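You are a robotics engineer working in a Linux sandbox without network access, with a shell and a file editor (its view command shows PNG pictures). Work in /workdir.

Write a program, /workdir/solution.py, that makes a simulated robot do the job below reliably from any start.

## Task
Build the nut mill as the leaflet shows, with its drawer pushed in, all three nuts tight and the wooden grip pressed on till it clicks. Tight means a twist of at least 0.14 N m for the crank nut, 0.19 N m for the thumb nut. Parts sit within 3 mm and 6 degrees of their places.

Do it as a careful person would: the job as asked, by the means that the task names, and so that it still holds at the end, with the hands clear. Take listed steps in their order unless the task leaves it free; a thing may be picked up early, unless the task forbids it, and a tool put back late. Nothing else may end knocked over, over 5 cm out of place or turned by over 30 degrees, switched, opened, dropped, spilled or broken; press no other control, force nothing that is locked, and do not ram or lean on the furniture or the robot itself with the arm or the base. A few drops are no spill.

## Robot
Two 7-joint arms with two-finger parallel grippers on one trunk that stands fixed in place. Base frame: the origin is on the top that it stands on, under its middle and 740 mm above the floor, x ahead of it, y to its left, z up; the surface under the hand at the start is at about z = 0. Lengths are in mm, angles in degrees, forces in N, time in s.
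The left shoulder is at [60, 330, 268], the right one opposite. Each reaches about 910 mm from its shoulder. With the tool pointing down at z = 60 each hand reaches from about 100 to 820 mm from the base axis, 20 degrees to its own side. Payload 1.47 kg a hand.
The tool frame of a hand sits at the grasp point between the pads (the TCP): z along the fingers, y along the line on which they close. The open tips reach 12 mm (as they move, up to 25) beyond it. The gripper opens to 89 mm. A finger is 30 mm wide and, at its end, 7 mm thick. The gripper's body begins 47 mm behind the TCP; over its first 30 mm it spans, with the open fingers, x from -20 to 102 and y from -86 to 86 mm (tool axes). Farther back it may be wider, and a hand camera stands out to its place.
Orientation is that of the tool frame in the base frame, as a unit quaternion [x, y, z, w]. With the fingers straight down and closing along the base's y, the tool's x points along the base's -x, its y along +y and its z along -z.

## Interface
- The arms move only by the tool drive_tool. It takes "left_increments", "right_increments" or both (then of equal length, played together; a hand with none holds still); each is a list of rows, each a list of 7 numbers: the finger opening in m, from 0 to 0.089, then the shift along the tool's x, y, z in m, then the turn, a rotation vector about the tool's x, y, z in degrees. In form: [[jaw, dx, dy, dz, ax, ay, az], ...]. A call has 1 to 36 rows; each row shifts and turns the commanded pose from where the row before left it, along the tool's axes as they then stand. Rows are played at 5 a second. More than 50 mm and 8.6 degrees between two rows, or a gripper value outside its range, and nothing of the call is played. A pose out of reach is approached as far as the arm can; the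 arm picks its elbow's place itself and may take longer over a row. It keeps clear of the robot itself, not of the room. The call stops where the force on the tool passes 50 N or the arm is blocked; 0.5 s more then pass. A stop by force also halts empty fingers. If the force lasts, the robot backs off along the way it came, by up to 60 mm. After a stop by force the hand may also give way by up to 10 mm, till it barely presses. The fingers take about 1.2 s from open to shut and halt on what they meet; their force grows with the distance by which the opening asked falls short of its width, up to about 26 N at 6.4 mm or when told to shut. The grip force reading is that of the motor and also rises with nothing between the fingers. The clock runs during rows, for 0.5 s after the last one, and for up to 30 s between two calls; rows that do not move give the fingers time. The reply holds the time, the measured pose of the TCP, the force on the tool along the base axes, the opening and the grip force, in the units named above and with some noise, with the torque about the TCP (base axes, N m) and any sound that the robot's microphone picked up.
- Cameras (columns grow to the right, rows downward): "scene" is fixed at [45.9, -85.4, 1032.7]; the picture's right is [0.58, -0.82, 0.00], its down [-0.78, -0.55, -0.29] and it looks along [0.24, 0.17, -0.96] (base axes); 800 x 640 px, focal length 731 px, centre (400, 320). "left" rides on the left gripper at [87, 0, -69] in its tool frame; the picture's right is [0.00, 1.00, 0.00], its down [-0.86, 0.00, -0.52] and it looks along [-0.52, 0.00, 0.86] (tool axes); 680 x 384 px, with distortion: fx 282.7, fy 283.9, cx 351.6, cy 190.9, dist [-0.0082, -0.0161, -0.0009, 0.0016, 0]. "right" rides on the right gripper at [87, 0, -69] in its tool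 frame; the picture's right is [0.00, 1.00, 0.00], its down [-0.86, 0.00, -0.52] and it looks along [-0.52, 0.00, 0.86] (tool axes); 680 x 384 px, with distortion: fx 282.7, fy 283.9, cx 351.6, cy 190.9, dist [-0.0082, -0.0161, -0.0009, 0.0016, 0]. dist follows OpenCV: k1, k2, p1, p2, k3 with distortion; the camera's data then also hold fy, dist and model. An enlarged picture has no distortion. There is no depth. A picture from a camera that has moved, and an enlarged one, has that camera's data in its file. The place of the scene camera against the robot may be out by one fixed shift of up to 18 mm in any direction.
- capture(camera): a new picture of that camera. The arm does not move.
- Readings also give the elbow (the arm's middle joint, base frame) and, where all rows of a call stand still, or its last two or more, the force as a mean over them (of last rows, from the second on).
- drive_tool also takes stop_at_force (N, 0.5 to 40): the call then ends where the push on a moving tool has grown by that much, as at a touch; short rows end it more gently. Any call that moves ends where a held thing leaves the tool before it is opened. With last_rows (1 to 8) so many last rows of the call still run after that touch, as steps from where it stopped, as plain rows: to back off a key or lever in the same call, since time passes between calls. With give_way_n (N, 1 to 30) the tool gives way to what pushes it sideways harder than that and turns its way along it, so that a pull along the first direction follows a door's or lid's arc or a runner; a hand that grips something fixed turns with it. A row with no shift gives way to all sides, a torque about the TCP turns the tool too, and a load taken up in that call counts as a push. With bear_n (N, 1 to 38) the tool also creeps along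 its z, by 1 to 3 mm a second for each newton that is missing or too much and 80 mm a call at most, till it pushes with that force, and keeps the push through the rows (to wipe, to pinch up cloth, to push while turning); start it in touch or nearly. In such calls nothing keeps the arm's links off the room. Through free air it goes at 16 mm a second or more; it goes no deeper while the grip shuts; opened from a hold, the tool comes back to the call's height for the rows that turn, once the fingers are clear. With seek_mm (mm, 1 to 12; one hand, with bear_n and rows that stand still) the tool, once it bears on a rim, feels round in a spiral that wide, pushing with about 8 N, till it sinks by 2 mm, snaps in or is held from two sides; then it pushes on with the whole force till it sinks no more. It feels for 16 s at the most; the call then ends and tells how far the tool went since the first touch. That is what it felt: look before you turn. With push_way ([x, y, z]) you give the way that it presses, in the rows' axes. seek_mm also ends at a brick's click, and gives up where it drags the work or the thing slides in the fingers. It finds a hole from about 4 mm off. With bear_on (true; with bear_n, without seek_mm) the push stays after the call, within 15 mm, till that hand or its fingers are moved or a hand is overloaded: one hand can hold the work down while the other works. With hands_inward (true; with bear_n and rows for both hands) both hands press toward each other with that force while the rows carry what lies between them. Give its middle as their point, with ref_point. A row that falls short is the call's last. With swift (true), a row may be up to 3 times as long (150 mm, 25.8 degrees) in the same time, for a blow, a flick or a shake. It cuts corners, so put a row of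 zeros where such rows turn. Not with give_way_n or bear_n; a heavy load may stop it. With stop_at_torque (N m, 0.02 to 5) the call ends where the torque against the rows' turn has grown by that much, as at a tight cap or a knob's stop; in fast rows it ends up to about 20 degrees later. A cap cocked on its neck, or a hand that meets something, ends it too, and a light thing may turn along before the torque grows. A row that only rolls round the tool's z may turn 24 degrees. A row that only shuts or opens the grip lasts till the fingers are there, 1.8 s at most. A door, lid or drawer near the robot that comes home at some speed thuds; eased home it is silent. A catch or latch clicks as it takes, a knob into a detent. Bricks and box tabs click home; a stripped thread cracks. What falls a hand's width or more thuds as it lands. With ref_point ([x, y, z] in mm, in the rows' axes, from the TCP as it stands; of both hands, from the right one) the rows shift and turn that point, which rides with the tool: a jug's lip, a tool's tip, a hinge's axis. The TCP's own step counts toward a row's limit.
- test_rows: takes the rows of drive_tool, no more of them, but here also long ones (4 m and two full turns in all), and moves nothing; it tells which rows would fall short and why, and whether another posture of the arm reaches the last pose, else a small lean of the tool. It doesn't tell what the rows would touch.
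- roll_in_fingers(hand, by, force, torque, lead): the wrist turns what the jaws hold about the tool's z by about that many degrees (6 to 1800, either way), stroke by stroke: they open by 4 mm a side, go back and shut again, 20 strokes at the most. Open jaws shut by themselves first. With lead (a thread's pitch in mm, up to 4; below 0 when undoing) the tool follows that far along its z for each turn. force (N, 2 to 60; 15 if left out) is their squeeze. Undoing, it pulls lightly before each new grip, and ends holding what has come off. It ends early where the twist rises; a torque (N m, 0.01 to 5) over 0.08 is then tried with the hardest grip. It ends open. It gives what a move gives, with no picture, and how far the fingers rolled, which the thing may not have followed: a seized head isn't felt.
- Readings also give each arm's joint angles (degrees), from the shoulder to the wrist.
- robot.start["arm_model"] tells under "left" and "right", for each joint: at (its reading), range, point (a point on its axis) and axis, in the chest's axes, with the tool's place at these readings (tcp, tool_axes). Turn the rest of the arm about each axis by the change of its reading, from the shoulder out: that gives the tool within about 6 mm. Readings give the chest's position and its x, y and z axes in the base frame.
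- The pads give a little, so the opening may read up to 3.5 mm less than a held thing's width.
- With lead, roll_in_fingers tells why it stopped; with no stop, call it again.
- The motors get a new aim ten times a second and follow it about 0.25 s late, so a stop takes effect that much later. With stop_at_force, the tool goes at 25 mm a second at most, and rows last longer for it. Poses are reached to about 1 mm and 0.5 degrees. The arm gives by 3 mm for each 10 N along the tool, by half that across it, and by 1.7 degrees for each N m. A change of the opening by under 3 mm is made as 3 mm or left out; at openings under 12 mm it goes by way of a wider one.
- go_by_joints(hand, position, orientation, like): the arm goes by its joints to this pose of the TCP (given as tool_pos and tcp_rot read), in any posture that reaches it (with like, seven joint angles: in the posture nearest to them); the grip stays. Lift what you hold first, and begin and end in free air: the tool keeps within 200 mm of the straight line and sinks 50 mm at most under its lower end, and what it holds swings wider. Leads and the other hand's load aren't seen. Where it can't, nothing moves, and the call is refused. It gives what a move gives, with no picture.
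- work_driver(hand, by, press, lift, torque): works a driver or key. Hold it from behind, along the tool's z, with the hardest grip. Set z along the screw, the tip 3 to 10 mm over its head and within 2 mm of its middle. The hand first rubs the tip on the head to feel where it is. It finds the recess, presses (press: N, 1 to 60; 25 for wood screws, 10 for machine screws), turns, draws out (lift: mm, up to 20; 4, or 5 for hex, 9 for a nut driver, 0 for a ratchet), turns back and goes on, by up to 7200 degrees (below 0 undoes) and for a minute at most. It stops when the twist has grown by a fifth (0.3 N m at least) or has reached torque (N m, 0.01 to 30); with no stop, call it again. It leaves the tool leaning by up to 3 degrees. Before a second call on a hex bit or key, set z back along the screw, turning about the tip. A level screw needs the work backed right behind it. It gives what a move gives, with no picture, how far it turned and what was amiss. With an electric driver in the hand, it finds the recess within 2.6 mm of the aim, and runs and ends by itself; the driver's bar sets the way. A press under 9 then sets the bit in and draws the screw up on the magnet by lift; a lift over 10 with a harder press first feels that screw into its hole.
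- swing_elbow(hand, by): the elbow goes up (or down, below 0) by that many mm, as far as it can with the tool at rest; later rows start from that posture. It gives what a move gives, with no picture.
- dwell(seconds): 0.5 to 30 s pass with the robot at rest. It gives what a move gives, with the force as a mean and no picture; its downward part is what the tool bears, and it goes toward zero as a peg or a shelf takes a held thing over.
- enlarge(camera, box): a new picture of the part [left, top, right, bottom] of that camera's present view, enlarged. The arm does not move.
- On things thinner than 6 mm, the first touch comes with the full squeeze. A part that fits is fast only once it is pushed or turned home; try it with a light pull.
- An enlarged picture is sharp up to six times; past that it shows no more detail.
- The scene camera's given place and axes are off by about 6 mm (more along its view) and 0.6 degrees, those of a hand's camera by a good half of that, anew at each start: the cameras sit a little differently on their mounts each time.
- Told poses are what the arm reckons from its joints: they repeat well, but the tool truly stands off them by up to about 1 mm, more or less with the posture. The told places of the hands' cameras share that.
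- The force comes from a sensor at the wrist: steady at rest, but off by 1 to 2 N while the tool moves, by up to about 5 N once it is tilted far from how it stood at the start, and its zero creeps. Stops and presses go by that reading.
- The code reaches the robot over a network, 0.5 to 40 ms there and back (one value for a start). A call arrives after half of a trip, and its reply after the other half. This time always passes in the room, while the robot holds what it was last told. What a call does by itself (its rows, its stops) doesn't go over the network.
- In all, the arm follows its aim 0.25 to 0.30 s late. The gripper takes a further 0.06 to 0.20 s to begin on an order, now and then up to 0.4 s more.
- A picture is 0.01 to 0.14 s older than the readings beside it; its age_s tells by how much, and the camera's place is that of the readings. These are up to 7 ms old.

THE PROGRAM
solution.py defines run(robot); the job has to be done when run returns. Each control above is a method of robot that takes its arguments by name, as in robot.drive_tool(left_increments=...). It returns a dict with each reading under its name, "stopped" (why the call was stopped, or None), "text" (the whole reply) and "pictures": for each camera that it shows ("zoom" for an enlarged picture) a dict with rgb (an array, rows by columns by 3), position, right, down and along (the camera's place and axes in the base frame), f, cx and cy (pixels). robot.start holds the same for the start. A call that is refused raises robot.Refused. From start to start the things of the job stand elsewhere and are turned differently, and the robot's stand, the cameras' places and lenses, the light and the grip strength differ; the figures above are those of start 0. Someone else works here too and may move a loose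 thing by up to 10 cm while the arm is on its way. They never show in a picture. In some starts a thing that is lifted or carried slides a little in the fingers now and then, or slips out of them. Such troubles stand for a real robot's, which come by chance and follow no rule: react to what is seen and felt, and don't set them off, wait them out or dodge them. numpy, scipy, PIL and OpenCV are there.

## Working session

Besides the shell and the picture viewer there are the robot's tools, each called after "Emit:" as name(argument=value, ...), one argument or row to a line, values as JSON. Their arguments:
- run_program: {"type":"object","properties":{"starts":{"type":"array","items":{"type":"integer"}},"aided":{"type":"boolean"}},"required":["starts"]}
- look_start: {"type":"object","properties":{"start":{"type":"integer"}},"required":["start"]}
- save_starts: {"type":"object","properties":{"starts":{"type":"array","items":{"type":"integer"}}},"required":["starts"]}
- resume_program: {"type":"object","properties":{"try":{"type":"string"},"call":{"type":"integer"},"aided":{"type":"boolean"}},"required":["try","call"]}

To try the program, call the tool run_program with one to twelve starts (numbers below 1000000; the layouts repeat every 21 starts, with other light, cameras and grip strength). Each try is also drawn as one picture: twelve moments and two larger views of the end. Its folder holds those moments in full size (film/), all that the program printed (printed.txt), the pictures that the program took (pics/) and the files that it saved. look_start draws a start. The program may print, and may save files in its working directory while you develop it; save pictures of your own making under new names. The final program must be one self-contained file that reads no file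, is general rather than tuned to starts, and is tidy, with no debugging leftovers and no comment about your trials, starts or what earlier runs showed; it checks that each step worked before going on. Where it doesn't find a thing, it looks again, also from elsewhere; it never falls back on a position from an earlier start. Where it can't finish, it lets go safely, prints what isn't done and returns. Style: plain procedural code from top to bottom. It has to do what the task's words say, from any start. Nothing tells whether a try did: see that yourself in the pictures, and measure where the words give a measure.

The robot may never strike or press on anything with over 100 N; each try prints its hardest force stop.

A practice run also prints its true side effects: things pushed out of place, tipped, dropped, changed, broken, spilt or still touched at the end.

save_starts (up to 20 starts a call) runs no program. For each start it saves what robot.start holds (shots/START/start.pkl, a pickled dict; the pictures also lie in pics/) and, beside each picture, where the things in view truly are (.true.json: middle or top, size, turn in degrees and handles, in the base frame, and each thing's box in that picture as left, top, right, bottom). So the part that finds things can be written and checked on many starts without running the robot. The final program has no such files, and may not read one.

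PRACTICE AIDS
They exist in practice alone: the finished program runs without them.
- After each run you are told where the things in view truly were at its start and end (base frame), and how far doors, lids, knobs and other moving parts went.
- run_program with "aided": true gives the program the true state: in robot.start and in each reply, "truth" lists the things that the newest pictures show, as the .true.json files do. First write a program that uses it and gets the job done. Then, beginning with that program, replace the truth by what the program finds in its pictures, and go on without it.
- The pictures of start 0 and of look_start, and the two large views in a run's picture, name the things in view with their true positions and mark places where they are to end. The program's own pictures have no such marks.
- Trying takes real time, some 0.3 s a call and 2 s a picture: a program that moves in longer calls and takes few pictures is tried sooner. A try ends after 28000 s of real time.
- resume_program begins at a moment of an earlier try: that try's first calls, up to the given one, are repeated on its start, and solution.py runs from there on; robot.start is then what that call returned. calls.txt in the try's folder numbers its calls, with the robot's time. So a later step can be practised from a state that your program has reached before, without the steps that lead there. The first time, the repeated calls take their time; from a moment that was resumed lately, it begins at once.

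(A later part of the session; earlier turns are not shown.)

```bash
cd /workdir && cat src/00_head.py src/10_geometry.py src/20_shapes.py src/25_parts.py
```

```text
"""Builds the nut mill."""

from functools import partial
from itertools import islice

import cv2
import numpy as np
from scipy.spatial.distance import cdist
from scipy.spatial.transform import Rotation


# ---------------------------------------------------------------------------------------------
# Poses (4 x 4 matrices; mm and degrees)
# ---------------------------------------------------------------------------------------------

UP = np.array([0, 0, 1.0])


def wrap(angle):
    return (angle + 180) % 360 - 180


def spin(vector):
    """Rotation matrix of a rotation vector."""
    return cv2.Rodrigues(np.radians(np.asarray(vector, float)))[0]


def spin_of(matrix):
    """Rotation vector of a rotation matrix."""
    return Rotation.from_matrix(matrix).as_rotvec(degrees=True)


def pose_at(place=(0, 0, 0), axes=np.eye(3)):
    pose = np.eye(4)
    pose[:3, :3], pose[:3, 3] = axes, place
    return pose


def flat_pose(x, y, z=0, yaw=0):
    return pose_at((x, y, z), spin((0, 0, yaw)))


def turned(vector):
    return pose_at(axes=spin(vector))


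def inverse(pose):
    return pose_at(-pose[:3, :3].T @ pose[:3, 3], pose[:3, :3].T)


def shifted(pose, shift):
    """The pose moved along the base's axes."""
    return pose_at(pose[:3, 3] + shift, pose[:3, :3])


def carry(pose, points):
    return np.asarray(points, float) @ pose[:3, :3].T + pose[:3, 3]


def bearing(vector):
    return np.degrees(np.arctan2(vector[1], vector[0]))


def angle_between(a, b):
    return np.degrees(np.arctan2(np.linalg.norm(np.cross(a, b)), np.dot(a, b)))


def gap_between(a, b):
    """Level distance between the origins of two poses."""
    return np.linalg.norm(a[:2, 3] - b[:2, 3])


def tilt_of(pose):
    return angle_between(pose[:3, 2], UP)


def yaw_of(pose):
    return bearing(pose[:3, 0])
# ---------------------------------------------------------------------------------------------
# Shapes: solids that hide things, and edges (point, tangent) that show in pictures
# ---------------------------------------------------------------------------------------------

def rim(radius, z, x=0, y=0):
    a = np.linspace(0, 2 * np.pi, int(np.clip(radius * 4, 24, 90)), endpoint=False)
    c, s, o = np.cos(a), np.sin(a), np.zeros_like(a)
    return np.c_[x + radius * c, y + radius * s, z + o, -s, c, o]


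def seam(a, b):
    a, b = np.array(a, float), np.array(b, float)
    length = np.linalg.norm(b - a)
    count = int(np.clip(length / 2, 5, 40))
    points = a + np.outer(np.linspace(0.08, 0.92, count), b - a)
    return np.c_[points, np.tile((b - a) / length, (count, 1))]


def frame(x0, x1, y0, y1, z):
    ends = [(x0, y0, z), (x1, y0, z), (x1, y1, z), (x0, y1, z)]
    return np.vstack([seam(ends[i - 1], ends[i]) for i in range(4)])


def block(x0, x1, y0, y1, z0, z1):
    return {'low': np.array([x0, y0, z0], float), 'high': np.array([x1, y1, z1], float)}


def lathe(outer, inner=None, x=0, y=0, outline=True):
    """A turned solid; its profiles are (radius, z) from the foot up."""
    outer = np.array(outer, float)
    radius = outer[:, 0].max()
    solid = block(x - radius, x + radius, y - radius, y + radius, outer[0, 1], outer[-1, 1])
    inner = np.array([(-1, 0)] if inner is None else inner, float)
    return dict(solid, outer=outer, inner=inner, axis=np.array([x, y]), outline=outline)


def shape(solids, edges=()):
    return {'solids': solids, 'edges': np.vstack([np.zeros((0, 6)), *edges]),
            'low': np.min([s['low'] for s in solids], 0),
            'high': np.max([s['high'] for s in solids], 0)}


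def buried(form, points, skin=0.2):
    """Which points lie deeper than skin inside the shape."""
    inside = np.zeros(len(points), bool)
    near = np.flatnonzero(((points > form['low'] + skin) & (points < form['high'] - skin)).all(1))
    for solid in form['solids']:
        p = points[near]
        hit = near[((p > solid['low'] + skin) & (p < solid['high'] - skin)).all(1)]
        if 'outer' in solid:
            p = points[hit]
            r = np.linalg.norm(p[:, :2] - solid['axis'], axis=1)
            outer, inner = (np.interp(p[:, 2], solid[k][:, 1], solid[k][:, 0]) for k in ('outer', 'inner'))
            hit = hit[(r < outer - skin) & (r > inner + skin)]
        inside[hit] = True
    return inside


def hidden(points, eye, things, skin=0.2):
    """Which points any of the (shape, pose) pairs hides from the eye."""
    covered = np.zeros(len(points), bool)
    for form, pose in things:
        back = inverse(pose)
        start = carry(back, points)
        way = carry(back, eye) - start
        way[np.abs(way) < 1e-9] = 1e-9
        a, b = (form['low'] + min(skin, 0) - start) / way, (form['high'] - min(skin, 0) - start) / way
        enter, leave = np.minimum(a, b).max(1).clip(0), np.maximum(a, b).min(1).clip(max=1)
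        rays = np.flatnonzero((leave > enter) & ~covered)
        steps = enter[rays, None] + (leave - enter)[rays, None] * np.linspace(0.08, 1, 28) ** 2
        probes = start[rays, None] + steps[..., None] * way[rays, None]
        covered[rays] = buried(form, probes.reshape(-1, 3), skin).reshape(steps.shape).any(1)
    return covered


def outlines(form, eye):
    """Edges along which the turned solids curve away from an eye (in the shape's axes)."""
    edges = []
    for solid in form['solids']:
        if solid.get('outline'):
            across = eye[:2] - solid['axis']
            for (r0, z0), (r1, z1) in zip(solid['outer'], solid['outer'][1:]):
                if z1 - z0 > 2:
                    lean = (r0 + (r1 - r0) / (z1 - z0) * (eye[2] - z0)) / np.linalg.norm(across)
                    for side in (-1, 1) if abs(lean) < 0.95 else ():
                        a = np.radians(bearing(across)) + side * np.arccos(lean)
                        way = np.array([np.cos(a), np.sin(a)])
                        edges.append(seam([*solid['axis'] + r0 * way, z0], [*solid['axis'] + r1 * way, z1]))
    return edges


def distance_to(form, points):
    """How far each point lies outside the shape (below zero: inside); hollows count as filled."""
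    nearest = np.full(len(points), np.inf)
    for solid in form['solids']:
        beyond = np.maximum(solid['low'] - points, points - solid['high'])
        if 'outer' in solid:
            radius = np.interp(points[:, 2], solid['outer'][:, 1], solid['outer'][:, 0])
            beyond = np.c_[np.linalg.norm(points[:, :2] - solid['axis'], axis=1) - radius, beyond[:, 2]]
        nearest = np.minimum(nearest, np.linalg.norm(beyond.clip(0), axis=1) + beyond.max(1).clip(max=0))
    return nearest


def spread(low, high, step):
    return np.linspace(low, high, int(np.ceil((high - low) / step)) + 1)


def surface(form):
    """Points all over the shape's surface."""
    if 'surface' not in form:
        points = []
        for solid in form['solids']:
            if 'outer' in solid:
                for z in spread(solid['low'][2], solid['high'][2], 4):
                    points.append(rim(np.interp(z, *solid['outer'].T[::-1]), z, *solid['axis'])[::2, :3])
            else:
                grid = np.stack(np.meshgrid(*map(spread, solid['low'], solid['high'], (6, 6, 6))), -1).reshape(-1, 3)
                points.append(grid[((grid == solid['low']) | (grid == solid['high'])).any(1)])
        form['surface'] = np.vstack(points)
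    return form['surface']


def corners(form, pose, margin=0):
    low, high = form['low'] - margin, form['high'] + margin
    return carry(pose, [(x, y, z) for x in (low[0], high[0]) for y in (low[1], high[1]) for z in (low[2], high[2])])


def extent(form, pose):
    """The least and the greatest coordinates that the shape reaches."""
    low, high = (np.array([solid[key] for solid in form['solids']]) for key in ('low', 'high'))
    middles, halves = carry(pose, (low + high) / 2), (high - low) / 2 @ np.abs(pose[:3, :3]).T
    return (middles - halves).min(0), (middles + halves).max(0)


def middle_of(form, pose):
    return carry(pose, (form['low'] + form['high']) / 2)


def resting(form, axes, place=(0, 0, 0)):
    """The pose with those axes that has the shape's middle over the place and its underside level with it."""
    pose = pose_at(axes=axes)
    return shifted(pose, np.subtract(place, (*middle_of(form, pose)[:2], carry(pose, surface(form))[:, 2].min())))
# ---------------------------------------------------------------------------------------------
# The mill's parts. Each has its origin under its middle, with z up as it is built in.
# ---------------------------------------------------------------------------------------------

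POST_X = 58
CRANK_THROW = 76
PARTS = ('drawer', 'ring', 'shaft', 'hopper', 'spacer 1', 'spacer 2', 'bar', 'thumb nut 1', 'thumb nut 2',
         'bush', 'collar', 'crank', 'crank nut', 'grip')
ROUND = ('ring', 'hopper', 'spacer', 'thumb nut', 'bush', 'collar', 'crank nut', 'grip')
TWO_FACED = ('spacer', 'bush', 'collar', 'bar')
ON_BOARD = {'bar': flat_pose(0, -3, 18), 'shaft': flat_pose(0, 42.3, 11)}


def kind_of(name):
    return name.rstrip(' 12')


def shape_of(name):
    return SHAPES[kind_of(name)]


def uprights(x0, x1, y0, y1, z0, z1):
    return np.vstack([seam((x, y, z0), (x, y, z1)) for x in (x0, x1) for y in (y0, y1)])


def box_edges(x0, x1, y0, y1, z0, z1):
    return np.vstack([frame(x0, x1, y0, y1, z0), frame(x0, x1, y0, y1, z1), uprights(x0, x1, y0, y1, z0, z1)])


def body_shape():
    """The posts stand along x; the drawer's slot opens toward -y."""
    solids = [block(-80, 80, -65.2, 65.2, 0, 6), block(-76, 76, -61, 61, 6, 9), block(-71.8, 71.8, -56.8, 56.8, 52, 63),
              block(-70, -29, -54, 54, 9, 52), block(29, 70, -54, 54, 9, 52), block(-30, 30, 34, 54, 9, 52),
              lathe([(30, 63), (30, 69.6)], [(25.7, 63), (25.7, 69.6)], outline=False)]
    edges = [frame(-80, 80, -65.2, 65.2, 6), frame(-71.8, 71.8, -56.8, 56.8, 63), rim(30, 69.6), rim(25.7, 69.6),
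             rim(9.3, 63.5), rim(5.3, 63.5), rim(16.7, 63.5)]
    for x in (-POST_X, POST_X):
        solids.append(lathe([(4, 63), (4, 144.6), (3, 145.8)], x=x))
        edges.append(rim(3, 145.8, x))
    return shape(solids, edges)


def drawer_shape():
    """The knob is at -y."""
    solids = [block(-27.3, 27.3, -33.7, 53.3, 0, 3), block(-27.3, 27.3, -33.7, -29, 0, 37),
              block(-27.3, 27.3, 49.4, 53.3, 0, 37), block(-27.3, -23.5, -33.7, 53.3, 0, 37),
              block(23.5, 27.3, -33.7, 53.3, 0, 37), block(-5.5, 5.5, -53.3, -41, 14.5, 25.5)]
    knob = [rim(7.8, y)[:, [0, 2, 1, 3, 5, 4]] + [0, 0, 20, 0, 0, 0] for y in (-52, -43.5)]
    knob += [seam((x, -52, 20), (x, -43.5, 20)) for x in (-7.8, 7.8)]
    return shape(solids, [box_edges(-27.3, 27.3, -33.7, 53.3, 0, 37), frame(-23.5, 23.5, -29, 49.4, 37), *knob])


def sleeve_shape(radius, height, bore, chamfer):
    body = lathe([(radius, 0), (radius, height)], [(bore, 0), (bore, height)])
    return shape([body], [rim(r, z) for r in (radius - chamfer, bore + 0.7) for z in (0, height)])


def nut_shape(radius):
    body = lathe([(radius - 0.25, 0), (radius - 0.25, 16), (radius - 2, 18)])
    return shape([body], [rim(radius - 2, 18), rim(radius - 0.25, 16), rim(radius - 0.25, 0), rim(4.5, 0)])


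def ring_shape():
    body = lathe([(24, 0), (24, 23), (22.9, 24)], [(15.5, 0), (20.4, 24)])
    return shape([body], [rim(22.9, 24), rim(20.4, 24), rim(24, 23), rim(15.5, 0), rim(24, 0)])


def hopper_shape():
    body = lathe([(26.3, 0), (26.3, 12), (42.3, 52)], [(24.3, 0), (24.3, 12), (40.7, 52)])
    return shape([body], [rim(42.3, 52), rim(40.7, 52), rim(24.3, 0), rim(26.3, 0)])


def shaft_shape():
    """The sides of its square face along x and y."""
    solids = [lathe([(4, 0), (4, 9)]), lathe([(14.5, 9), (6, 31.3)]), lathe([(5, 31.3), (5, 103.6)]),
              block(-3.3, 3.3, -3.3, 3.3, 103.6, 111), lathe([(3, 111), (3, 122.2), (2, 123.5)])]
    return shape(solids, [rim(14.5, 9), rim(6, 31.3), rim(5, 103.6), rim(2, 123.5),
                          frame(-3.3, 3.3, -3.3, 3.3, 111), uprights(-3.4, 3.4, -3.4, 3.4, 103.6, 111)])


def tip_shape():
    """The shaft's upper end, in the shaft's axes."""
    whole = shaft_shape()
    return shape([lathe([(5, 96), (5, 103.6)]), *whole['solids'][3:]], [whole['edges'][whole['edges'][:, 2] > 96]])


def bar_shape():
    holes = [rim(r, z, x) for r, x in ((4.6, -POST_X), (5.6, 0), (4.6, POST_X)) for z in (0, 9.7)]
    return shape([block(-71, 71, -12, 12, 0, 9.7)], [box_edges(-71, 71, -12, 12, 0, 9.7), *holes])


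def crank_shape():
    """The origin is under the square hole; the pin is at +x."""
    solids = [block(-11, 86, -10, 10, 0, 9.5), lathe([(4, 9.5), (4, 31), (3, 32)], x=CRANK_THROW)]
    holes = [frame(-3.8, 3.8, -3.8, 3.8, z) for z in (0, 9.5)]
    return shape(solids, [box_edges(-10.8, 85.8, -9.85, 9.85, 0, 9.5), *holes, rim(3, 32, CRANK_THROW)])


def grip_shape():
    body = lathe([(8, 0), (8.9, 8), (12, 17), (13, 27), (12, 34.3), (8, 40)])
    return shape([body], [rim(8, 0), rim(8, 40), rim(4.5, 0)])


def board_shape():
    """The bar lies along x on the rails; the shaft stands at +y."""
    solids, edges = [block(-90, 90, -62, 62, 0, 7.5)], [box_edges(-90, 90, -62, 62, 0, 7.5)]
    for x in (-30, 30):
        solids.append(block(x - 5, x + 5, -59.5, 16, 7.5, 18))
        edges.append(frame(x - 4.8, x + 4.8, -59.5, 16, 18))
    return shape(solids, edges)


def leaflet_shape():
    """A tent with its ridge along y and its print toward -x."""
    steps = [block(z / 3 - 90, 90 - z / 3, -209, 209, 0, z) for z in range(20, 270, 40)]
    foot, ridge = np.array([(-91, -210, 0), (-91, 210, 0)]), np.array([(0, -210, 270), (0, 210, 270)])
    form = shape(steps, [seam(*foot), seam(foot[0], ridge[0]), seam(foot[1], ridge[1])])
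    form['surface'] = np.array([(x, y, 270 - abs(x) * 270 / 91) for x in spread(-91, 91, 2.6) for y in spread(-210, 210, 8)])
    return form


SHAPES = {
    'body': body_shape(), 'drawer': drawer_shape(), 'ring': ring_shape(), 'shaft': shaft_shape(),
    'hopper': hopper_shape(), 'spacer': sleeve_shape(10, 60, 4.5, 0), 'bar': bar_shape(),
    'thumb nut': nut_shape(13), 'bush': sleeve_shape(12, 10, 5.5, 0.5), 'collar': sleeve_shape(13.8, 15, 5.5, 0.3),
    'crank': crank_shape(), 'crank nut': nut_shape(11), 'grip': grip_shape(), 'board': board_shape(),
    'leaflet': leaflet_shape(), 'arm base': shape([lathe([(65, 0), (65, 10), (48, 12), (48, 40), (60, 60), (64, 300)])]),
    'tip': tip_shape(),
    'post': shape([lathe([(4, 134), (4, 144.6), (3, 145.8)])], [rim(3, 145.8)]),
    'mast': shape([lathe([(53, 0), (53, 90)]), lathe([(34, 90), (34, 700)], x=-12)]),
}
```

```bash
cd /workdir && cat src/40_hands.py src/43_things.py src/45_routes.py
```

```text
# ---------------------------------------------------------------------------------------------
# The hands
# ---------------------------------------------------------------------------------------------

HANDS = ('left', 'right')
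WIDEST = 89


def call(work, control, **arguments):
    reply = getattr(work['robot'], control)(**arguments)
    if 'left_tool_pos' in reply:
        work['readings'] = reply
    work['heard'] += ' '.join(line for line in reply['text'].splitlines() if line.startswith('heard'))
    return reply


def tool_pose(work, hand):
    readings = work['readings']
    return pose_at(readings[hand + '_tool_pos'], Rotation.from_quat(readings[hand + '_tcp_rot']).as_matrix())


def tool_axes(heading, pitch=0):
    """Fingers down, with the camera toward the heading; the pitch leans the wrist away from it."""
    return spin((0, 0, heading)) @ np.diag([1, -1, -1]) @ spin((0, pitch, 0))


def finger_reach(opening):
    """How far the finger tips stand beyond the grasp point."""
    return np.interp(opening, (0, 30, 45, 60, 76, 89), (25, 24.7, 23.6, 21.5, 17.5, 12))


def finger_blocks(opening):
    tip, pad, bulge = finger_reach(opening), opening / 2, 57 + opening / 3
    solids = []
    for half, thick, z0, z1 in ((15.5, 7.5, tip - 10, tip), (16, 12, tip - 41, tip - 10),
                                (14, 30, tip - 56, tip - 41), (14, bulge - pad, -90, tip - 56)):
        solids += [block(-half, half, pad, pad + thick, z0, z1), block(-half, half, -pad - thick, -pad, z0, z1)]
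    return solids


def hand_shape(opening):
    body = [block(-25, 25, -52, 52, -80, -47), block(-38, 38, -52, 52, -150, -80), block(-57, -30, -16, 16, -122, -78)]
    camera = [block(70, 108, -16, 16, -102, -63), block(30, 95, -12, 12, -132, -90)]
    return shape(finger_blocks(opening) + body + camera + [lathe([(46, -295), (46, -150)])])


def between(start, end, step, turn=8):
    """Poses along the straight way to the end, at most step and turn apart."""
    shift, twist = end[:3, 3] - start[:3, 3], spin_of(start[:3, :3].T @ end[:3, :3])
    count = int(max(np.linalg.norm(shift) / step, np.linalg.norm(twist) / turn)) + 1
    return [pose_at(start[:3, 3] + shift * t, start[:3, :3] @ spin(twist * t)) for t in np.arange(1, count + 1) / count]


def rows_through(work, hand, poses):
    rows, at = [], tool_pose(work, hand)
    for pose in poses:
        change, at = inverse(at) @ pose, pose
        rows.append([work['jaw'][hand] / 1000, *(change[:3, 3] / 1000).tolist(), *spin_of(change[:3, :3]).tolist()])
    return rows


def drive(work, hand, poses, **options):
    """Takes the tool through the poses; tells why it stopped early, if it did."""
    rows = rows_through(work, hand, poses)
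    for first in range(0, len(rows), 36):
        reply = call(work, 'drive_tool', **{hand + '_increments': rows[first:first + 36]}, **options)
        if reply['stopped']:
            return reply['stopped']
    return None


def go_straight(work, hand, pose, step=20, **options):
    return drive(work, hand, between(tool_pose(work, hand), pose, step) + [pose], **options)


def settle(work, hand, pose, within=0.25):
    """Corrects what the arm has fallen short of the pose in free air."""
    for _ in range(5):
        miss = inverse(tool_pose(work, hand)) @ pose
        if np.linalg.norm(miss[:3, 3]) < within and np.linalg.norm(spin_of(miss[:3, :3])) < 1.5 * within:
            break
        go_straight(work, hand, pose)


def set_jaw(work, hand, opening):
    work['jaw'][hand] = float(np.clip(opening, 0, WIDEST))
    drive(work, hand, [tool_pose(work, hand)] * 2)


def opening_of(work, hand):
    return work['readings'][hand + '_opening']


def push_to(work, hand, pose, force):
    """Goes straight to the pose, or till it feels that force; gives how far short it ends."""
    way = pose[:3, 3] - tool_pose(work, hand)[:3, 3]
    go_straight(work, hand, pose, 4.5, stop_at_force=force)
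    return (pose[:3, 3] - tool_pose(work, hand)[:3, 3]) @ way / max(np.linalg.norm(way), 0.1)


def rise(work, hand, height):
    go_straight(work, hand, shifted(tool_pose(work, hand), height * UP), 12)
# ---------------------------------------------------------------------------------------------
# What is known of the things: each stands at a pose, sits on another, or is in a hand
# ---------------------------------------------------------------------------------------------

def pose_of(work, name):
    thing = work['things'][name]
    if 'hand' in thing:
        return tool_pose(work, thing['hand']) @ thing['in hand']
    return pose_of(work, thing['on']) @ thing['seat'] if 'on' in thing else thing['pose']


def note_pose(work, name, pose, doubt=0):
    parent = work['things'].get(name, {}).get('on')
    place = {'on': parent, 'seat': inverse(pose_of(work, parent)) @ pose} if parent else {'pose': pose}
    work['things'][name] = dict(place, doubt=doubt)


def riders(work, name):
    return [other for other, thing in work['things'].items() if thing.get('on') == name]


def built(work, name):
    return name in riders(work, 'body')


def loose_parts(work):
    return [name for name in PARTS if 'pose' in work['things'].get(name, {})]


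def held_by(work, hand):
    return next((name for name, thing in work['things'].items() if thing.get('hand') == hand), None)


def hold_on(work, name):
    """The pose of the tool in the axes of the part that it holds."""
    return inverse(work['things'][name]['in hand'])


def form_of(work, name):
    """A thing's shape, together with the parts that sit on it."""
    return dict(shape_of(name), fitted=[(shape_of(other), work['things'][other]['seat']) for other in riders(work, name)])


def things_near(work, place, name):
    """The shapes and poses of the things that may hide some of the named one at that place."""
    return [(shape_of(other), pose_of(work, other)) for other in work['things'] if other not in (name, *riders(work, name))
            and distance_to(shape_of(other), carry(inverse(pose_of(work, other)), [place]))[0] < 130]


def neighbours(work, name):
    return things_near(work, pose_of(work, name)[:3, 3], name)


def obstacles(work, leave_out=()):
    """Points (x, y, z, doubt) on everything that stands on the table."""
    points = [work['clutter']]
    for name, thing in work['things'].items():
        if name not in leave_out and 'hand' not in thing:
            skin = carry(pose_of(work, name), surface(shape_of(name)))
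            points.append(np.c_[skin, np.full(len(skin), thing['doubt'])])
    return np.vstack(points)
# ---------------------------------------------------------------------------------------------
# The arms' postures
# ---------------------------------------------------------------------------------------------

# From shoulder to elbow, wrist and grasp point, each in the axes of its own link.
UPPER_ARM, FOREARM, HAND = np.array([(52.5, 0, 293), (-77.5, 0, 342.5), (-76, 0, 246.8)])
# Balls (x, y, z, radius) that fill the left elbow and forearm, in the forearm's axes.
BALLS = np.array([(0, 0, 0, 58), (0, 50, 0, 52), (0, 95, 0, 48), (-55, 70, 60, 52), (-77, 20, 130, 52),
                  (-77, 0, 200, 52), (-77, 0, 270, 68), (-77, 0, 342, 68)], float)
ACROSS = np.array([0, 1.0, 0])


def side_of(hand):
    return 1 if hand == 'left' else -1


def other_hand(hand):
    return HANDS[hand == 'left']


def spins(axis, angles):
    return Rotation.from_rotvec(np.outer(angles, axis), degrees=True).as_matrix()


def units(vectors):
    return vectors / np.linalg.norm(vectors, axis=-1, keepdims=True)


def angle_of(sine, cosine):
    return np.degrees(np.arctan2(sine, cosine))


def joints_of(work, hand):
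    return np.array(work['readings'][hand + '_joint angles'])


def arm_at(work, hand, postures):
    """The tool's poses and the arm's balls for rows of joint angles."""
    turns = list(map(spins, [-side_of(hand) * UP, ACROSS] * 4, np.transpose(postures)))
    upper = turns[0] @ turns[1] @ turns[2]
    fore = upper @ turns[3]
    wrist = fore @ turns[4] @ turns[5]
    elbows, tools = work['shoulder'][hand] + upper @ UPPER_ARM, np.tile(np.eye(4), (len(upper), 1, 1))
    tools[:, :3, :3], tools[:, :3, 3] = wrist @ turns[6] * (-1, -1, 1), elbows + fore @ FOREARM + wrist @ HAND
    balls = np.tile(BALLS * (1, side_of(hand), 1, 1), (len(upper), 1, 1))
    balls[..., :3] = elbows[:, None] + balls[..., :3] @ fore.transpose(0, 2, 1)
    return tools, balls


def postures_for(work, hand, pose):
    """Rows of joint angles that take the tool to the pose, and how far each tips the elbow aside."""
    upper_length, fore_length = np.linalg.norm([UPPER_ARM, FOREARM], axis=1)
    out, axes = pose[:3, 3] - work['shoulder'][hand], pose[:3, :3] * (-1, -1, 1)
    roll = wrap(angle_of(*(np.cross(UP, out) @ axes)[:2]) + np.arange(0, 360, 5))
    wrist = axes @ spins(UP, -roll)
    way = out - wrist @ HAND
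    span = np.linalg.norm(way, axis=1)
    able = (span > 100) & (span < upper_length + fore_length - 12)
    span, way = span.clip(100, upper_length + fore_length - 12), units(way)
    at_wrist = np.arccos((span ** 2 + fore_length ** 2 - upper_length ** 2) / (2 * span * fore_length))
    at_shoulder = np.arccos((span ** 2 + upper_length ** 2 - fore_length ** 2) / (2 * span * upper_length))
    dip = at_wrist - np.arctan(FOREARM[0] / FOREARM[2])
    bend = np.degrees(dip + at_shoulder + np.arctan(UPPER_ARM[0] / UPPER_ARM[2]))
    # The elbow has to stand so that the forearm is square to the wrist's hinge.
    top = units(UP - way[:, 2:] * way)
    aside = np.cross(top, way)
    along, above, beside = ((wrist[:, :, 1] * axis).sum(1) for axis in (way, top, aside))
    cosine = along / np.tan(dip) / np.hypot(above, beside)
    swivel = np.arctan2(beside, above) - np.sign(beside) * np.arccos(cosine.clip(-1, 1))
    raised = np.cos(swivel)[:, None] * top + np.sin(swivel)[:, None] * aside
    hinge, forward = np.cross(raised, way), np.cos(dip)[:, None] * way - np.sin(dip)[:, None] * raised
    fore = np.stack([np.cross(hinge, forward), hinge, forward], -1)
    upper, last = fore @ spins(ACROSS, -bend), fore.transpose(0, 2, 1) @ wrist
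    ahead = np.where(upper[:, 2, 0] > 0, -1, 1)
    postures = np.c_[angle_of(ahead * upper[:, 1, 2], ahead * upper[:, 0, 2]),
                     ahead * np.degrees(np.arccos(upper[:, 2, 2].clip(-1, 1))),
                     angle_of(ahead * upper[:, 2, 1], -ahead * upper[:, 2, 0]), bend,
                     angle_of(-last[:, 0, 1], last[:, 1, 1]), angle_of(-last[:, 2, 0], last[:, 2, 2]), roll]
    postures[:, ::2] *= -side_of(hand)
    able &= np.abs(cosine) < 1
    return postures[able], np.degrees(swivel[able])


def wall_room(work, low, high):
    """How far boxes with those corners stay from the walls."""
    (_, right), (back, left) = work['table']
    return np.minimum.reduce([back - high[..., 0], left - high[..., 1], low[..., 1] - right])


def arm_room(work, balls):
    """For each posture, how far its balls stay from the walls and the mast."""
    centres, radii = balls[..., :3], balls[..., 3:]
    mast = np.linalg.norm(centres[..., :2], axis=-1) - radii[..., 0] - 55
    return np.minimum(wall_room(work, centres - radii, centres + radii), mast).min(1)


def best_posture(work, hand, pose, like=None):
    """The joint angles that suit the pose best, and their strain, which is infinite where none will do."""
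    postures, swivel = postures_for(work, hand, pose)
    if not len(postures):
        return None, np.inf
    low, high = work['ranges'][hand].T
    slack, room = np.minimum(postures - low, high - postures).min(1), arm_room(work, arm_at(work, hand, postures)[1])
    strain = ((swivel / 25) ** 2 + (postures[:, 2] / 70) ** 2 + (postures[:, 4] / 100) ** 2 + (postures[:, 6] / 130) ** 4
              + (1 - slack / 15).clip(0) ** 2 + (2 - room / 25).clip(0) ** 2)
    strain[(slack < 3) | (room < 8) | (np.abs(swivel) > 60) | (np.abs(postures[:, 4]) > 135)] = np.inf
    best = np.argmin(strain if like is None else strain + (((postures - like) / 20) ** 2).sum(1))
    return postures[best], strain[best]


# ---------------------------------------------------------------------------------------------
# Room to move
# ---------------------------------------------------------------------------------------------

ROOMY = 25
# About how far the hand goes for a degree of each joint.
LEVERS = np.array([8, 6, 4, 5, 4, 4, 1.5])


def around(cloud, place, reach):
    return cloud[(np.abs(cloud[:, 0] - place[0]) < reach) & (np.abs(cloud[:, 1] - place[1]) < reach)]


def room_round(form, pose, cloud):
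    """How far the shape is from the cloud, up to ROOMY."""
    (low, high), (x, y, z, doubt) = extent(form, pose), cloud.T
    reach = doubt + ROOMY
    near = cloud[(z + reach > low[2]) & (x + reach > low[0]) & (x - reach < high[0]) & (y + reach > low[1]) & (y - reach < high[1])]
    points, reach = carry(inverse(pose), near[:, :3]), near[:, 3:] + ROOMY
    inside = ((points + reach > form['low']) & (points - reach < form['high'])).all(1)
    return np.min(distance_to(form, points[inside]) - near[inside, 3], initial=ROOMY)


def hand_room(work, pose, opening, cloud, load=None):
    """How far a hand and its load (a shape and its pose in the tool) stay from cloud, walls and table."""
    form = hand_shape(opening)
    low, high = extent(form, pose)
    room = min(room_round(form, pose, cloud), 6 * low[2], wall_room(work, low, high) - 5)
    return min(room, room_round(load[0], pose @ load[1], cloud)) if load else room


def forearm_room(work, hand, balls, cloud):
    """How far the balls of one posture stay from the cloud, the arm's own base left aside."""
    tall = cloud[cloud[:, 2] + cloud[:, 3] > (balls[:, 2] - balls[:, 3]).min() - ROOMY]
    tall = tall[np.linalg.norm(tall[:, :2] - work['shoulder'][hand][:2], axis=1) > 70]
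    gaps = cdist(balls[:, :3], tall[:, :3]) - balls[:, 3:] - tall[:, 3]
    return min(np.min(gaps, initial=ROOMY), arm_room(work, balls[None])[0])


def awkwardness(work, hand, pose, opening, cloud, height=0, load=None):
    """How ill a pose suits the hand, coming straight down to it from that height; infinite if it won't do."""
    joints, strain = best_posture(work, hand, pose)
    if np.isinf(strain):
        return np.inf
    room = forearm_room(work, hand, arm_at(work, hand, [joints])[1][0], cloud)
    for z in spread(0, height, 18):
        room = min(room, hand_room(work, shifted(pose, z * UP), opening, cloud, load))
        if room < 1:
            return np.inf
    return 12 / room + strain


def fits(work, hand, pose, opening, cloud, height=0, load=None):
    return np.isfinite(awkwardness(work, hand, pose, opening, cloud, height, load))


def ranked(options, cost):
    """The options of finite cost, the cheapest first."""
    costs = [cost(option) for option in options]
    return [options[i] for i in np.argsort(costs, kind='stable') if np.isfinite(costs[i])]


def load_of(work, hand):
    name = held_by(work, hand)
    return name and (shape_of(name), work['things'][name]['in hand'])


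def arm_cloud(work, hand):
    """Points (x, y, z, radius) that stand for an arm and its hand as they are."""
    balls = arm_at(work, hand, [joints_of(work, hand)])[1][0]
    upper = np.linspace((*work['shoulder'][hand], 100), balls[0], 4)
    skin = carry(tool_pose(work, hand), surface(hand_shape(opening_of(work, hand)))[::3])
    return np.vstack([np.vstack([balls, upper]) + (0, 0, 0, 10), np.c_[skin, np.full(len(skin), 3)]])


def detours(work, hand, start, goal):
    """Ever longer ways from one pose to another (up, across and down), as the poses on the way."""
    def raised(pose, height):
        return [shifted(pose, (height - pose[2, 3]) * UP)] if height > pose[2, 3] + 5 else []

    lower, higher = sorted((start[2, 3], goal[2, 3]))
    if gap_between(start, goal) < 70 or lower > 160:
        yield [], [], []
    for height in (max(higher, 160), max(higher, 160) + 40, 250, 290, 330):
        yield raised(start, height), [], raised(goal, height)
    dice = np.random.default_rng(0)
    for _ in range(120):
        out, reach, height, roll = dice.uniform((-45, 260, 170, -160), (30, 450, 350, 160)) * (side_of(hand), 1, 1, 1)
        middle = flat_pose(*work['shoulder'][hand][:2], 0, out) @ pose_at((reach, 0, height), tool_axes(roll))
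        yield raised(start, dice.uniform(start[2, 3] - 20, height)), [middle], raised(goal, dice.uniform(goal[2, 3] - 20, height))


def steps_through(stops, rates):
    """Postures on the way through the stops, so close that the change of the joints times the rates is under 1."""
    return np.vstack([np.linspace(a, b, int(np.abs(b - a) @ rates) + 2)[1:] for a, b in zip(stops, stops[1:])])


def find_route(work, hand, goal, like):
    """Postures that lead to the goal through free air, from the present one on, or None."""
    start, load = tool_pose(work, hand), load_of(work, hand)
    cloud = np.vstack([obstacles(work), arm_cloud(work, other_hand(hand))])
    opening = max(opening_of(work, hand), work['jaw'][hand])
    first, (last, strain) = joints_of(work, hand), best_posture(work, hand, goal, like)

    def room(pose, balls):
        return min(hand_room(work, pose, opening, cloud, load), forearm_room(work, hand, balls, cloud))

    def free(pose, balls):
        need = min(max(gap, -3) - 1 + 0.1 * np.linalg.norm(pose[:3, 3] - place) for place, gap in ends)
        return room(pose, balls) >= min(need, 12)

    if np.isinf(strain):
        return None
    ends = [(pose[:3, 3], room(pose, balls)) for pose, balls in zip(*arm_at(work, hand, [first, last]))]
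    for way in detours(work, hand, start, goal) if ends[1][1] > -3 else ():
        stops = [best_posture(work, hand, pose, near) for poses, near in zip(way, (first, None, last)) for pose in poses]
        if all(np.isfinite(strain) for _, strain in stops):
            route = [first, *(joints for joints, _ in stops), last]
            poses, balls = arm_at(work, hand, steps_through(route, LEVERS / 22))
            if all(map(free, poses[3::6], balls[3::6])) and all(map(free, poses, balls)):
                return route
    return None


def travel(work, hand, goal, onward=()):
    """Takes the hand to the goal if there is a way; tells whether it is there and can go on through the onward poses."""
    route = find_route(work, hand, goal, best_posture(work, hand, onward[-1])[0] if len(onward) else None)
    if route is None:
        log('   no route', hand, P(goal))
        return False
    postures = steps_through(route, LEVERS / 650)
    for joints, pose in zip(postures, arm_at(work, hand, postures)[0]):
        try:
            reply = call(work, 'go_by_joints', hand=hand, position=pose[:3, 3].tolist(), like=joints.tolist(),
                         orientation=Rotation.from_matrix(pose[:3, :3]).as_quat().tolist())
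        except work['robot'].Refused:
            log('   refused', hand, P(pose), joints, 'for', P(goal))
            return False
        if reply['stopped']:
            raise RuntimeError(f'the {hand} hand was {reply["stopped"]}')
    if not held_by(work, hand) and abs(opening_of(work, hand) - work['jaw'][hand]) > 2:
        set_jaw(work, hand, work['jaw'][hand])
    rows = rows_through(work, hand, onward)
    return not rows or 'every row is in reach' in call(work, 'test_rows', **{hand + '_increments': rows})['text']


def station(hand, x, y, heading, pitch):
    """A tool pose high over the table for the left hand, or its mirror image for the right one."""
    return pose_at((x, side_of(hand) * y, 300), tool_axes(side_of(hand) * heading, pitch))


def park(work, hand):
    """Takes the hand up and out of the other one's way."""
    for x, y, heading in ((320, 560, 40), (390, 330, 0), (350, 300, 0)):
        goal = station(hand, x, y, heading, 0)
        miss = inverse(tool_pose(work, hand)) @ goal
        if np.linalg.norm(miss[:3, 3]) < 5 and np.linalg.norm(spin_of(miss[:3, :3])) < 5 or travel(work, hand, goal):
            return
    raise RuntimeError(f'there is no way back for the {hand} hand')
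```

```bash
cd /workdir && cat src/50_looking.py src/60_handling.py
```

```text
# ---------------------------------------------------------------------------------------------
# Looking with the hands' cameras
# ---------------------------------------------------------------------------------------------

LEVEL_PLAY = np.array([1, 1, 0, 0, 0, 1.0])


def camera_axes(picture):
    return Rotation.from_matrix(np.array([picture[key] for key in ('right', 'down', 'along')]).T).as_matrix()


def camera_of(work, hand, pose):
    """The hand's camera with the tool at that pose, as a view."""
    picture = work['robot'].start['pictures'][hand]
    return {'pose': pose @ work['mount'][hand] @ work['lens'][hand], 'f': picture['f'], 'rgb': picture['rgb'],
            'centre': np.array([picture['cx'], picture['cy']])}


def enlarged(work, hand, box):
    """A part of the hand camera's picture, as a view."""
    pose = tool_pose(work, hand)
    picture = call(work, 'enlarge', camera=hand, box=[int(value) for value in box])['pictures']['zoom']
    stand = pose_at(pose[:3, 3], camera_axes(picture))
    fingers = shape(finger_blocks(opening_of(work, hand)))
    return {'rgb': picture['rgb'], 'f': picture['f'], 'centre': np.array([picture['cx'], picture['cy']]) - 0.5,
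            'hand': hand, 'stand': stand, 'pose': stand @ work['lens'][hand], 'slopes': {},
            'light': work['light'][hand], 'screens': [(fingers, pose)]}


def look(work, hand, points):
    """A view from the hand's camera, enlarged to the points."""
    camera = camera_of(work, hand, tool_pose(work, hand))
    size = np.array(camera['rgb'].shape[1::-1])
    pixels = project(camera, points)[0].clip(0, size)
    share = np.clip(((np.ptp(pixels, axis=0) + 12) / size).max(), 1 / 6, 1)
    corner = np.clip((pixels.min(0) + pixels.max(0) - share * size) / 2, 0, size * (1 - share))
    return enlarged(work, hand, (*corner, *corner + share * size))


def lens_matrix(view):
    return np.array([[view['f'], 0, view['centre'][0]], [0, view['f'], view['centre'][1]], [0, 0, 1]])


def joined(whole, quarters):
    """The whole view at twice its size, with the enlarged quarters laid over it."""
    view = dict(whole, f=2 * whole['f'], centre=2 * whole['centre'] + 0.5, rgb=cv2.resize(whole['rgb'], None, fx=2, fy=2))
    for quarter in quarters:
        warp = lens_matrix(view) @ view['pose'][:3, :3].T @ quarter['pose'][:3, :3] @ np.linalg.inv(lens_matrix(quarter))
        cv2.warpPerspective(quarter['rgb'], warp, view['rgb'].shape[1::-1], view['rgb'], borderMode=cv2.BORDER_TRANSPARENT)
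    return view


def look_wide(work, hand):
    """All that the hand's camera shows, in detail."""
    height, width = work['robot'].start['pictures'][hand]['rgb'].shape[:2]
    boxes = np.array([(x, y, x + 0.54, y + 0.54) for y in (0, 0.46) for x in (0, 0.46)]) * (width, height, width, height)
    return joined(enlarged(work, hand, (0, 0, width, height)), [enlarged(work, hand, box) for box in boxes])


def find_near(form, pose, views, reach, swing=0, others=(), play=LEVEL_PLAY):
    """Fits a shape that is at most reach and swing (about the vertical) from the pose."""
    poses = [pose_at(pose[:3, 3], spin((0, 0, yaw)) @ pose[:3, :3]) for yaw in spread(-swing, swing, 2.5)]
    grain = max(0.5, reach / 10)
    pose = sweep(form, poses, views, level_grid(reach, grain), grain, others)[0]
    return fit(form, pose, views, play * 2, (2 * grain, 1, 0.6, 0.4, 0.3), others)


def calibrate(work, hand, names, views):
    """Finds how the camera sits on the hand, from views of some things from several sides."""
    views, marks, weights = [view for view in views if view['hand'] == hand], [], []
    for number, name in enumerate(names):
        form, rough, others = form_of(work, name), pose_of(work, name), neighbours(work, name)
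        for view in views:
            view = cropped(view, corners(form, rough, 15))
            if len(visible_edges(form, rough, view, others)[0]) > len(form['edges']) / 5:
                pose, match = find_near(form, rough, [view], 12, 2.5, others, np.array([2, 2, 2, 0.3, 0.3, 2]))
                points, ways, offset, weight, pixel = edge_misses(form, pose, view, 0.4, others)
                sights = points + ways * offset[:, None] - view['pose'][:3, 3]
                planes = ways - sights * ((ways * sights).sum(1) / (sights * sights).sum(1))[:, None]
                marks.append((number, view['stand'], carry(inverse(pose), points), planes @ view['pose'][:3, :3]))
                weights.append(weight * (match > 0.2) / np.hypot(0.7, pixel) ** 2)
    if len(marks) < 3:
        return False

    def guess(x):
        poses = [pose_of(work, name) for name in names]
        return (work['lens'][hand] @ pose_at(x[:3], spin(x[3:6])),
                [shifted(pose, (dx, dy, 0)) @ turned((0, 0, yaw)) for pose, (dx, dy, yaw) in zip(poses, x[6:].reshape(-1, 3))])

    def misses(x):
        lens, poses = guess(x)
        return np.concatenate([(carry(inverse(stand @ lens) @ poses[number], points) * planes).sum(1)
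                               for number, stand, points, planes in marks])

    play = np.array([3, 3, 3, 0.15, 0.15, 0.15] + [0.3 + 10 * work['things'][name]['doubt'] for name in names for _ in range(3)])
    x = np.zeros(len(play))
    for span in (12, 4, 1.5, 0.8):
        rates = np.array([misses(x) - misses(x + 0.01 * way) for way in np.eye(len(x))]).T / 0.01
        x += robust_step(rates, misses(x), np.concatenate(weights), span, play, x)[0]
    work['lens'][hand], poses = guess(x)
    for name, pose in zip(names, poses):
        note_pose(work, name, pose)
    for view in views:
        view['pose'] = view['stand'] @ work['lens'][hand]
    return True


def measure(work, hand, name, reach=6, swing=0):
    """Looks at a standing thing from where the hand is and corrects its pose; tells whether it is there."""
    kind, form, rough, others = kind_of(name), form_of(work, name), pose_of(work, name), neighbours(work, name)
    views = [look(work, hand, corners(form, rough, reach + 10))]
    play = np.array([1, 1, 1, 2, 2, 2]) if name == 'crank' else LEVEL_PLAY * (1, 1, 1, 1, 1, swing > 0)
    offers = []
    for start in [rough, half_turned(kind, rough)] if name == 'drawer' and not built(work, name) else [rough]:
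        pose, match = find_near(form, start, views, reach, swing, others, play)
        offers.append((match * (built(work, name) or colour_match(kind, pose, views)), pose))
    score, pose = max(offers, key=lambda offer: offer[0])
    log('   measure', name, P(pose), 'moved', (pose - rough)[:3, 3], '%.1f' % wrap(yaw_of(pose) - yaw_of(rough)), 'score', ['%.2f' % o[0] for o in offers])
    if score > 0.16:
        note_pose(work, name, pose)
    return score > 0.16


def expect(work, hand, name, reach=5, swing=0):
    if not measure(work, hand, name, reach, swing):
        raise RuntimeError(f'the {name} is not where it was')


def note_held(work, hand, name):
    """Notes where the part sits between the fingers that have just shut on it, and how it looks there."""
    form, tool, pose = shape_of(name), tool_pose(work, hand), pose_of(work, name)
    view = look(work, hand, corners(form, pose, 12))
    pose, match = fit(form, pose, [view], np.array([0.4, 0.4, 0.2, 0.3, 0.3, 0.7]))
    log('   held', name, tool[:3, :3].T @ (pose - pose_of(work, name))[:3, 3], '%.2f' % match)
    points, ways, offset, weight, _ = edge_misses(form, pose, view, 0.6)
    points = points + ways * (offset / (ways * ways).sum(1))[:, None]
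    tangents = np.cross(ways, points - view['pose'][:3, 3])
    edges = np.c_[carry(inverse(pose), points), tangents / np.linalg.norm(tangents, axis=1)[:, None] @ pose[:3, :3]]
    work['things'][name].update({'in hand': inverse(tool) @ pose, 'looks': dict(form, solids=[], edges=edges[weight > 0.4])})


def has_slid(work, hand, name):
    """Tells whether the part has moved between the fingers, and notes where it is then."""
    check_held(work, hand, name)
    form, rough, tool = work['things'][name]['looks'], pose_of(work, name), tool_pose(work, hand)
    views = [look(work, hand, corners(form, rough, 12))]
    pose, match = fit(form, rough, views, np.full(6, 0.4), (0.8, 0.5, 0.3))
    pads = tool @ pose_at((0, 0, finger_reach(opening_of(work, hand)) - 7))
    slips = [pads @ turned((0, angle, 0)) @ inverse(pads) @ rough for angle in range(-24, 25, 3)]
    slid = sweep(form, slips, views, level_grid(12, 0.8)[:, (0, 2, 1)] @ tool[:3, :3].T, 0.8)[0]
    slid, better = fit(form, slid, views, np.full(6, 3.0))
    log('   slid?', name, *('%s %s %.2f' % (tool[:3, :3].T @ (middle_of(form, p) - middle_of(form, rough)), tool[:3, :3].T @ spin_of(p[:3, :3] @ rough[:3, :3].T), m) for p, m in ((pose, match), (slid, better))), truth_of(work, name))
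    pose = slid if better > match + 0.12 else pose
    moved = np.linalg.norm(corners(form, pose) - corners(form, rough), axis=1).mean() > 1
    if moved:
        work['things'][name]['in hand'] = inverse(tool) @ pose
    return moved


def check_held(work, hand, name):
    if opening_of(work, hand) < 4:
        del work['things'][name]
        raise RuntimeError(f'the {name} is not in the fingers')
# ---------------------------------------------------------------------------------------------
# Taking and setting down
# ---------------------------------------------------------------------------------------------

# How an upright part is held: the spots, the height of the finger tips there, its width between
# the pads, and the headings of the tool in the part's axes.
ANY_WAY = tuple(range(0, 360, 15))
MIDDLE = ((0, 0),)
HOLDS = {
    'drawer': (((0, -18.5),), 14, 54, (90, 270)),
    'ring': (MIDDLE, 10.5, 48, ANY_WAY),
    'shaft': (MIDDLE, 72, 10, ANY_WAY),
    'hopper': (MIDDLE, 37, 84.5, ANY_WAY),
    'spacer': (MIDDLE, 46, 20, ANY_WAY),
    'bar': (MIDDLE, 1.5, 24, (0, 180)),
    'thumb nut': (MIDDLE, 4, 26, ANY_WAY),
    'bush': (MIDDLE, 2, 24, ANY_WAY),
    'collar': (MIDDLE, 3, 28, ANY_WAY),
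    'crank': (((28, 0), (42, 0), (56, 0)), 2, 20, (0, 180)),
    'crank nut': (MIDDLE, 4, 22, ANY_WAY),
    'grip': (MIDDLE, 19, 26, ANY_WAY),
}
PITCHES = (0, 15, -15, 30, -30, 45, 60)
# The hopper is held aslant, so that the shaft passes beside the palm.
BUILD_PITCH = {'hopper': 35}


def gape_for(name):
    return min(HOLDS[kind_of(name)][2] + 9, WIDEST)


def holding_pose(spot, width, heading, pitch):
    """The tool's pose with its lowest finger corner level with the spot and its pads above it."""
    axes, tip = tool_axes(heading, pitch), finger_reach(width)
    pad = axes @ (-8 * np.clip(pitch / 30, -1, 1), 0, tip - 6)
    corner = axes @ (-15.5 * np.sign(pitch), 0, tip)
    return pose_at(np.subtract(spot, (pad[0], pad[1], corner[2])), axes)


def upright_holds(name, pitch):
    """Tool poses, in the part's axes, that hold it as it stands."""
    spots, tips, width, headings = HOLDS[kind_of(name)]
    return [holding_pose((*spot, tips), width, heading, pitch) for spot in spots for heading in headings]


def holds_on(work, name, pitch):
    """Tool poses, in the part's axes, that hold it as it rests now."""
    pose, form, (_, tips, width, headings) = pose_of(work, name), shape_of(name), HOLDS[kind_of(name)]
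    if tilt_of(pose) < 30:
        return upright_holds(name, pitch)
    floor = carry(pose, surface(form))[:, 2].min()
    if tilt_of(pose) > 150:
        spots, headings = [middle_of(form, pose)], np.add(headings, yaw_of(pose))
    else:
        spots = carry(pose, [(0, 0, min(tips + more, form['high'][2] - 3)) for more in (6, 12)])
        headings = np.add((0, 180), bearing(pose[:3, 2])) if headings is ANY_WAY else ()
    return [inverse(pose) @ holding_pose((x, y, max(floor + 2.5, z - 9)), width, heading, pitch)
            for x, y, z in spots for heading in headings]


def approach(work, hand, name, pitches, suits):
    """Brings the open hand above the part, for the best hold that suits; gives that hold."""
    pose, cloud, opening = pose_of(work, name), obstacles(work, [name]), gape_for(name)
    top = extent(shape_of(name), pose)[1][2]

    def height(hold):
        return top + 25 - extent(hand_shape(opening), pose @ hold)[0][2]

    def cost(hold):
        return awkwardness(work, hand, pose @ hold, opening, cloud, height(hold)) + (180 - tilt_of(pose @ hold)) / 12

    holds = ranked([hold for pitch in pitches for hold in holds_on(work, name, pitch)], cost)
    for hold in islice(filter(suits, holds), 6):
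        park(work, other_hand(hand))
        work['jaw'][hand] = opening
        if travel(work, hand, shifted(pose @ hold, height(hold) * UP), [pose @ hold]):
            return hold
    return None


def take(work, hand, name, pitches, suits):
    """Picks the part up in a hold that suits, if the hand can."""
    for _ in range(3):
        hold, expected = approach(work, hand, name, pitches, suits), pose_of(work, name)
        if hold is None:
            return False
        expect(work, hand, name, 7, 0 if kind_of(name) in ROUND and tilt_of(expected) % 179 < 30 else 7.5)
        goal = pose_of(work, name) @ hold
        if angle_between(goal[:3, 0], (expected @ hold)[:3, 0]) < 20 and \
                fits(work, hand, goal, gape_for(name), obstacles(work, [name])):
            break
    else:
        return False
    settle(work, hand, shifted(goal, (tool_pose(work, hand)[2, 3] - goal[2, 3] - 18) * UP), 0.5)
    short = push_to(work, hand, goal, 4)
    if short > 3:
        raise RuntimeError(f'something is in the way of the fingers at the {name}')
    settle(work, hand, shifted(goal, max(short, 0) * UP), 0.4)
    work['things'][name] = {'hand': hand, 'in hand': inverse(tool_pose(work, hand)) @ pose_of(work, name), 'doubt': 0}
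    work['things'][name]['in hand'][1, 3] = inverse(hold)[1, 3]
    set_jaw(work, hand, 0)
    show(work, hand, 'gripped ' + name)
    check_held(work, hand, name)
    note_held(work, hand, name)
    foot = extent(shape_of(name), pose_of(work, name))[0][2]
    rise(work, hand, np.max(around(obstacles(work), pose_of(work, name)[:3, 3], 12)[:, 2] - foot + 8, initial=35))
    return True


def let_go(work, hand, name, pose):
    """Opens the fingers and lifts them clear of the part, which is to stay at that pose."""
    work['things'][name] = {'pose': pose, 'doubt': 2}
    set_jaw(work, hand, gape_for(name))
    tips = extent(hand_shape(gape_for(name)), tool_pose(work, hand))[0][2]
    rise(work, hand, max(extent(shape_of(name), pose)[1][2] + 25 - tips, 25))


def gap_map(work, cloud):
    """The level distance from each cell of the table to the cloud or the table's bounds."""
    low, high = work['table']
    free = np.ones(((high - low) / CELL).astype(int) + 1, np.uint8)
    free[[0, -1]] = free[:, [0, -1]] = 0
    free[cell_of(work, free, cloud)] = 0
    return cv2.distanceTransform(free, cv2.DIST_L2, 5) * CELL


def cell_of(work, grid, points):
    index = ((points[..., :2] - work['table'][0]) / CELL + 0.5).astype(int).clip(0, np.subtract(grid.shape, 1))
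    return index[..., 0], index[..., 1]


def free_places(work, hand, name):
    """Places where the part may be left for the builder, the best first."""
    cloud = np.vstack([obstacles(work, [name]), work['kept free']])
    cells, form = level_cells(*work['table']), shape_of(name)
    room, tall = (gap_map(work, some)[cell_of(work, cells[..., 0], cells)] for some in (cloud, cloud[cloud[:, 2] > 100]))
    room -= np.linalg.norm((form['high'] - form['low'])[:2]) / 2
    reach = [np.linalg.norm(cells[..., :2] - work['shoulder'][arm][:2], axis=-1) for arm in (work['builder'], hand)]
    cost = (np.linalg.norm(cells - pose_of(work, name)[:3, 3], axis=-1) / 10 + 2 * (40 - room).clip(0) + (110 - tall).clip(0)
            + (260 - np.minimum(*reach)).clip(0) + (np.maximum(*reach) - 560).clip(0) / 2 + (190 - cells[..., 0]).clip(0))
    cost[room < 14] = np.inf
    places = []
    while len(places) < 8 and np.isfinite(cost.min()):
        places.append(cells[np.unravel_index(cost.argmin(), cost.shape)])
        cost[np.linalg.norm(cells - places[-1], axis=-1) < 50] = np.inf
    return places


def stances_for(name, hold):
    """The rotations in which a part can be set down from that hold, the nearest to upright first."""
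    form, hand = shape_of(name), hand_shape(gape_for(name))
    turns = [np.eye(3)]
    if kind_of(name) in (*ROUND, 'shaft'):
        across = hold[:3, 1] * (1, 1, 0) / np.linalg.norm(hold[:2, 1])
        turns += [spin(across * side * LYING_TILT.get(kind_of(name), 90)) for side in (-1, 1)]
    return [axes for axes in turns if extent(hand, resting(form, axes) @ hold)[0][2] > 0.3]


def set_down(work, hand, name, suits=lambda hold: True):
    """Leaves the held part on the table, where the builder can take it in a hold that suits."""
    form, cloud, opening = shape_of(name), obstacles(work), gape_for(name)
    hold = hold_on(work, name)
    wanted = [other for other in upright_holds(name, BUILD_PITCH.get(name, 0))[::-1] if suits(other)]

    def cost(pose):
        easy = tilt_of(pose) > 30 or any(awkwardness(work, work['builder'], pose @ other, opening, cloud) < 3 for other in wanted)
        return awkwardness(work, hand, pose @ hold, opening, cloud, 40) + (0 if easy else 5)

    for axes in stances_for(name, hold):
        for place in free_places(work, hand, name):
            for pose in ranked([resting(form, spin((0, 0, yaw)) @ axes, place) for yaw in range(0, 360, 30)], cost)[:2]:
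                if travel(work, hand, shifted(pose @ hold, 30 * UP), [pose @ hold]):
                    has_slid(work, hand, name)
                    goal = pose @ hold_on(work, name)
                    go_straight(work, hand, shifted(goal, 20 * UP))
                    short = push_to(work, hand, shifted(goal, -4 * UP), 3) - 4
                    show(work, hand, 'set down %s short %.1f' % (name, short))
                    if short < 5:
                        check_held(work, hand, name)
                        return let_go(work, hand, name, pose)
                    rise(work, hand, 40)
                    break
    raise RuntimeError(f'there is no place to set the {name} down')


def move_aside(work, name, suits=lambda hold: True, waiting=()):
    """Moves a part to a free place, with either hand, and first its neighbours if they are in the way."""
    fallen = tilt_of(pose_of(work, name)) > 30
    for _ in range(8):
        for upright in (True, False) if fallen else (True,):
            def settable(hold):
                return any(axes[2, 2] > 0.9 or not upright for axes in stances_for(name, hold))

            for hand in (work['builder'], other_hand(work['builder'])):
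                if take(work, hand, name, PITCHES, settable):
                    return set_down(work, hand, name, suits)
        skin = carry(pose_of(work, name), surface(shape_of(name)))
        gaps = {other: distance_to(shape_of(other), carry(inverse(pose_of(work, other)), skin)).min()
                for other in loose_parts(work) if other not in (name, *waiting)}
        if min(gaps.values(), default=np.inf) < 50 and len(waiting) < 2:
            move_aside(work, min(gaps, key=gaps.get), waiting=(name, *waiting))
        else:
            # The heights of unknown things are upper bounds; the fingers feel their way where they are lowered.
            near = np.linalg.norm(work['clutter'][:, :2] - skin[:, :2].mean(0), axis=1) < 120
            work['clutter'][near, 2] = work['clutter'][near, 2] / 2 - 6
    raise RuntimeError(f'no hand can take the {name}')


def fetch(work, name, suits):
    """Gets the part into the builder's hand, in a hold that suits."""
    for _ in range(4):
        if name not in work['things']:
            raise RuntimeError(f'the {name} is not to be seen')
        if held_by(work, work['builder']) == name:
            return
        upright = tilt_of(pose_of(work, name)) < 30
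        pitches = (BUILD_PITCH.get(name, 0),) if upright else (-30, -15, 0, 45) if name == 'grip' else ()
        if take(work, work['builder'], name, pitches, suits):
            return
        move_aside(work, name, suits)
    raise RuntimeError(f'the {name} cannot be taken as it has to be held')
```

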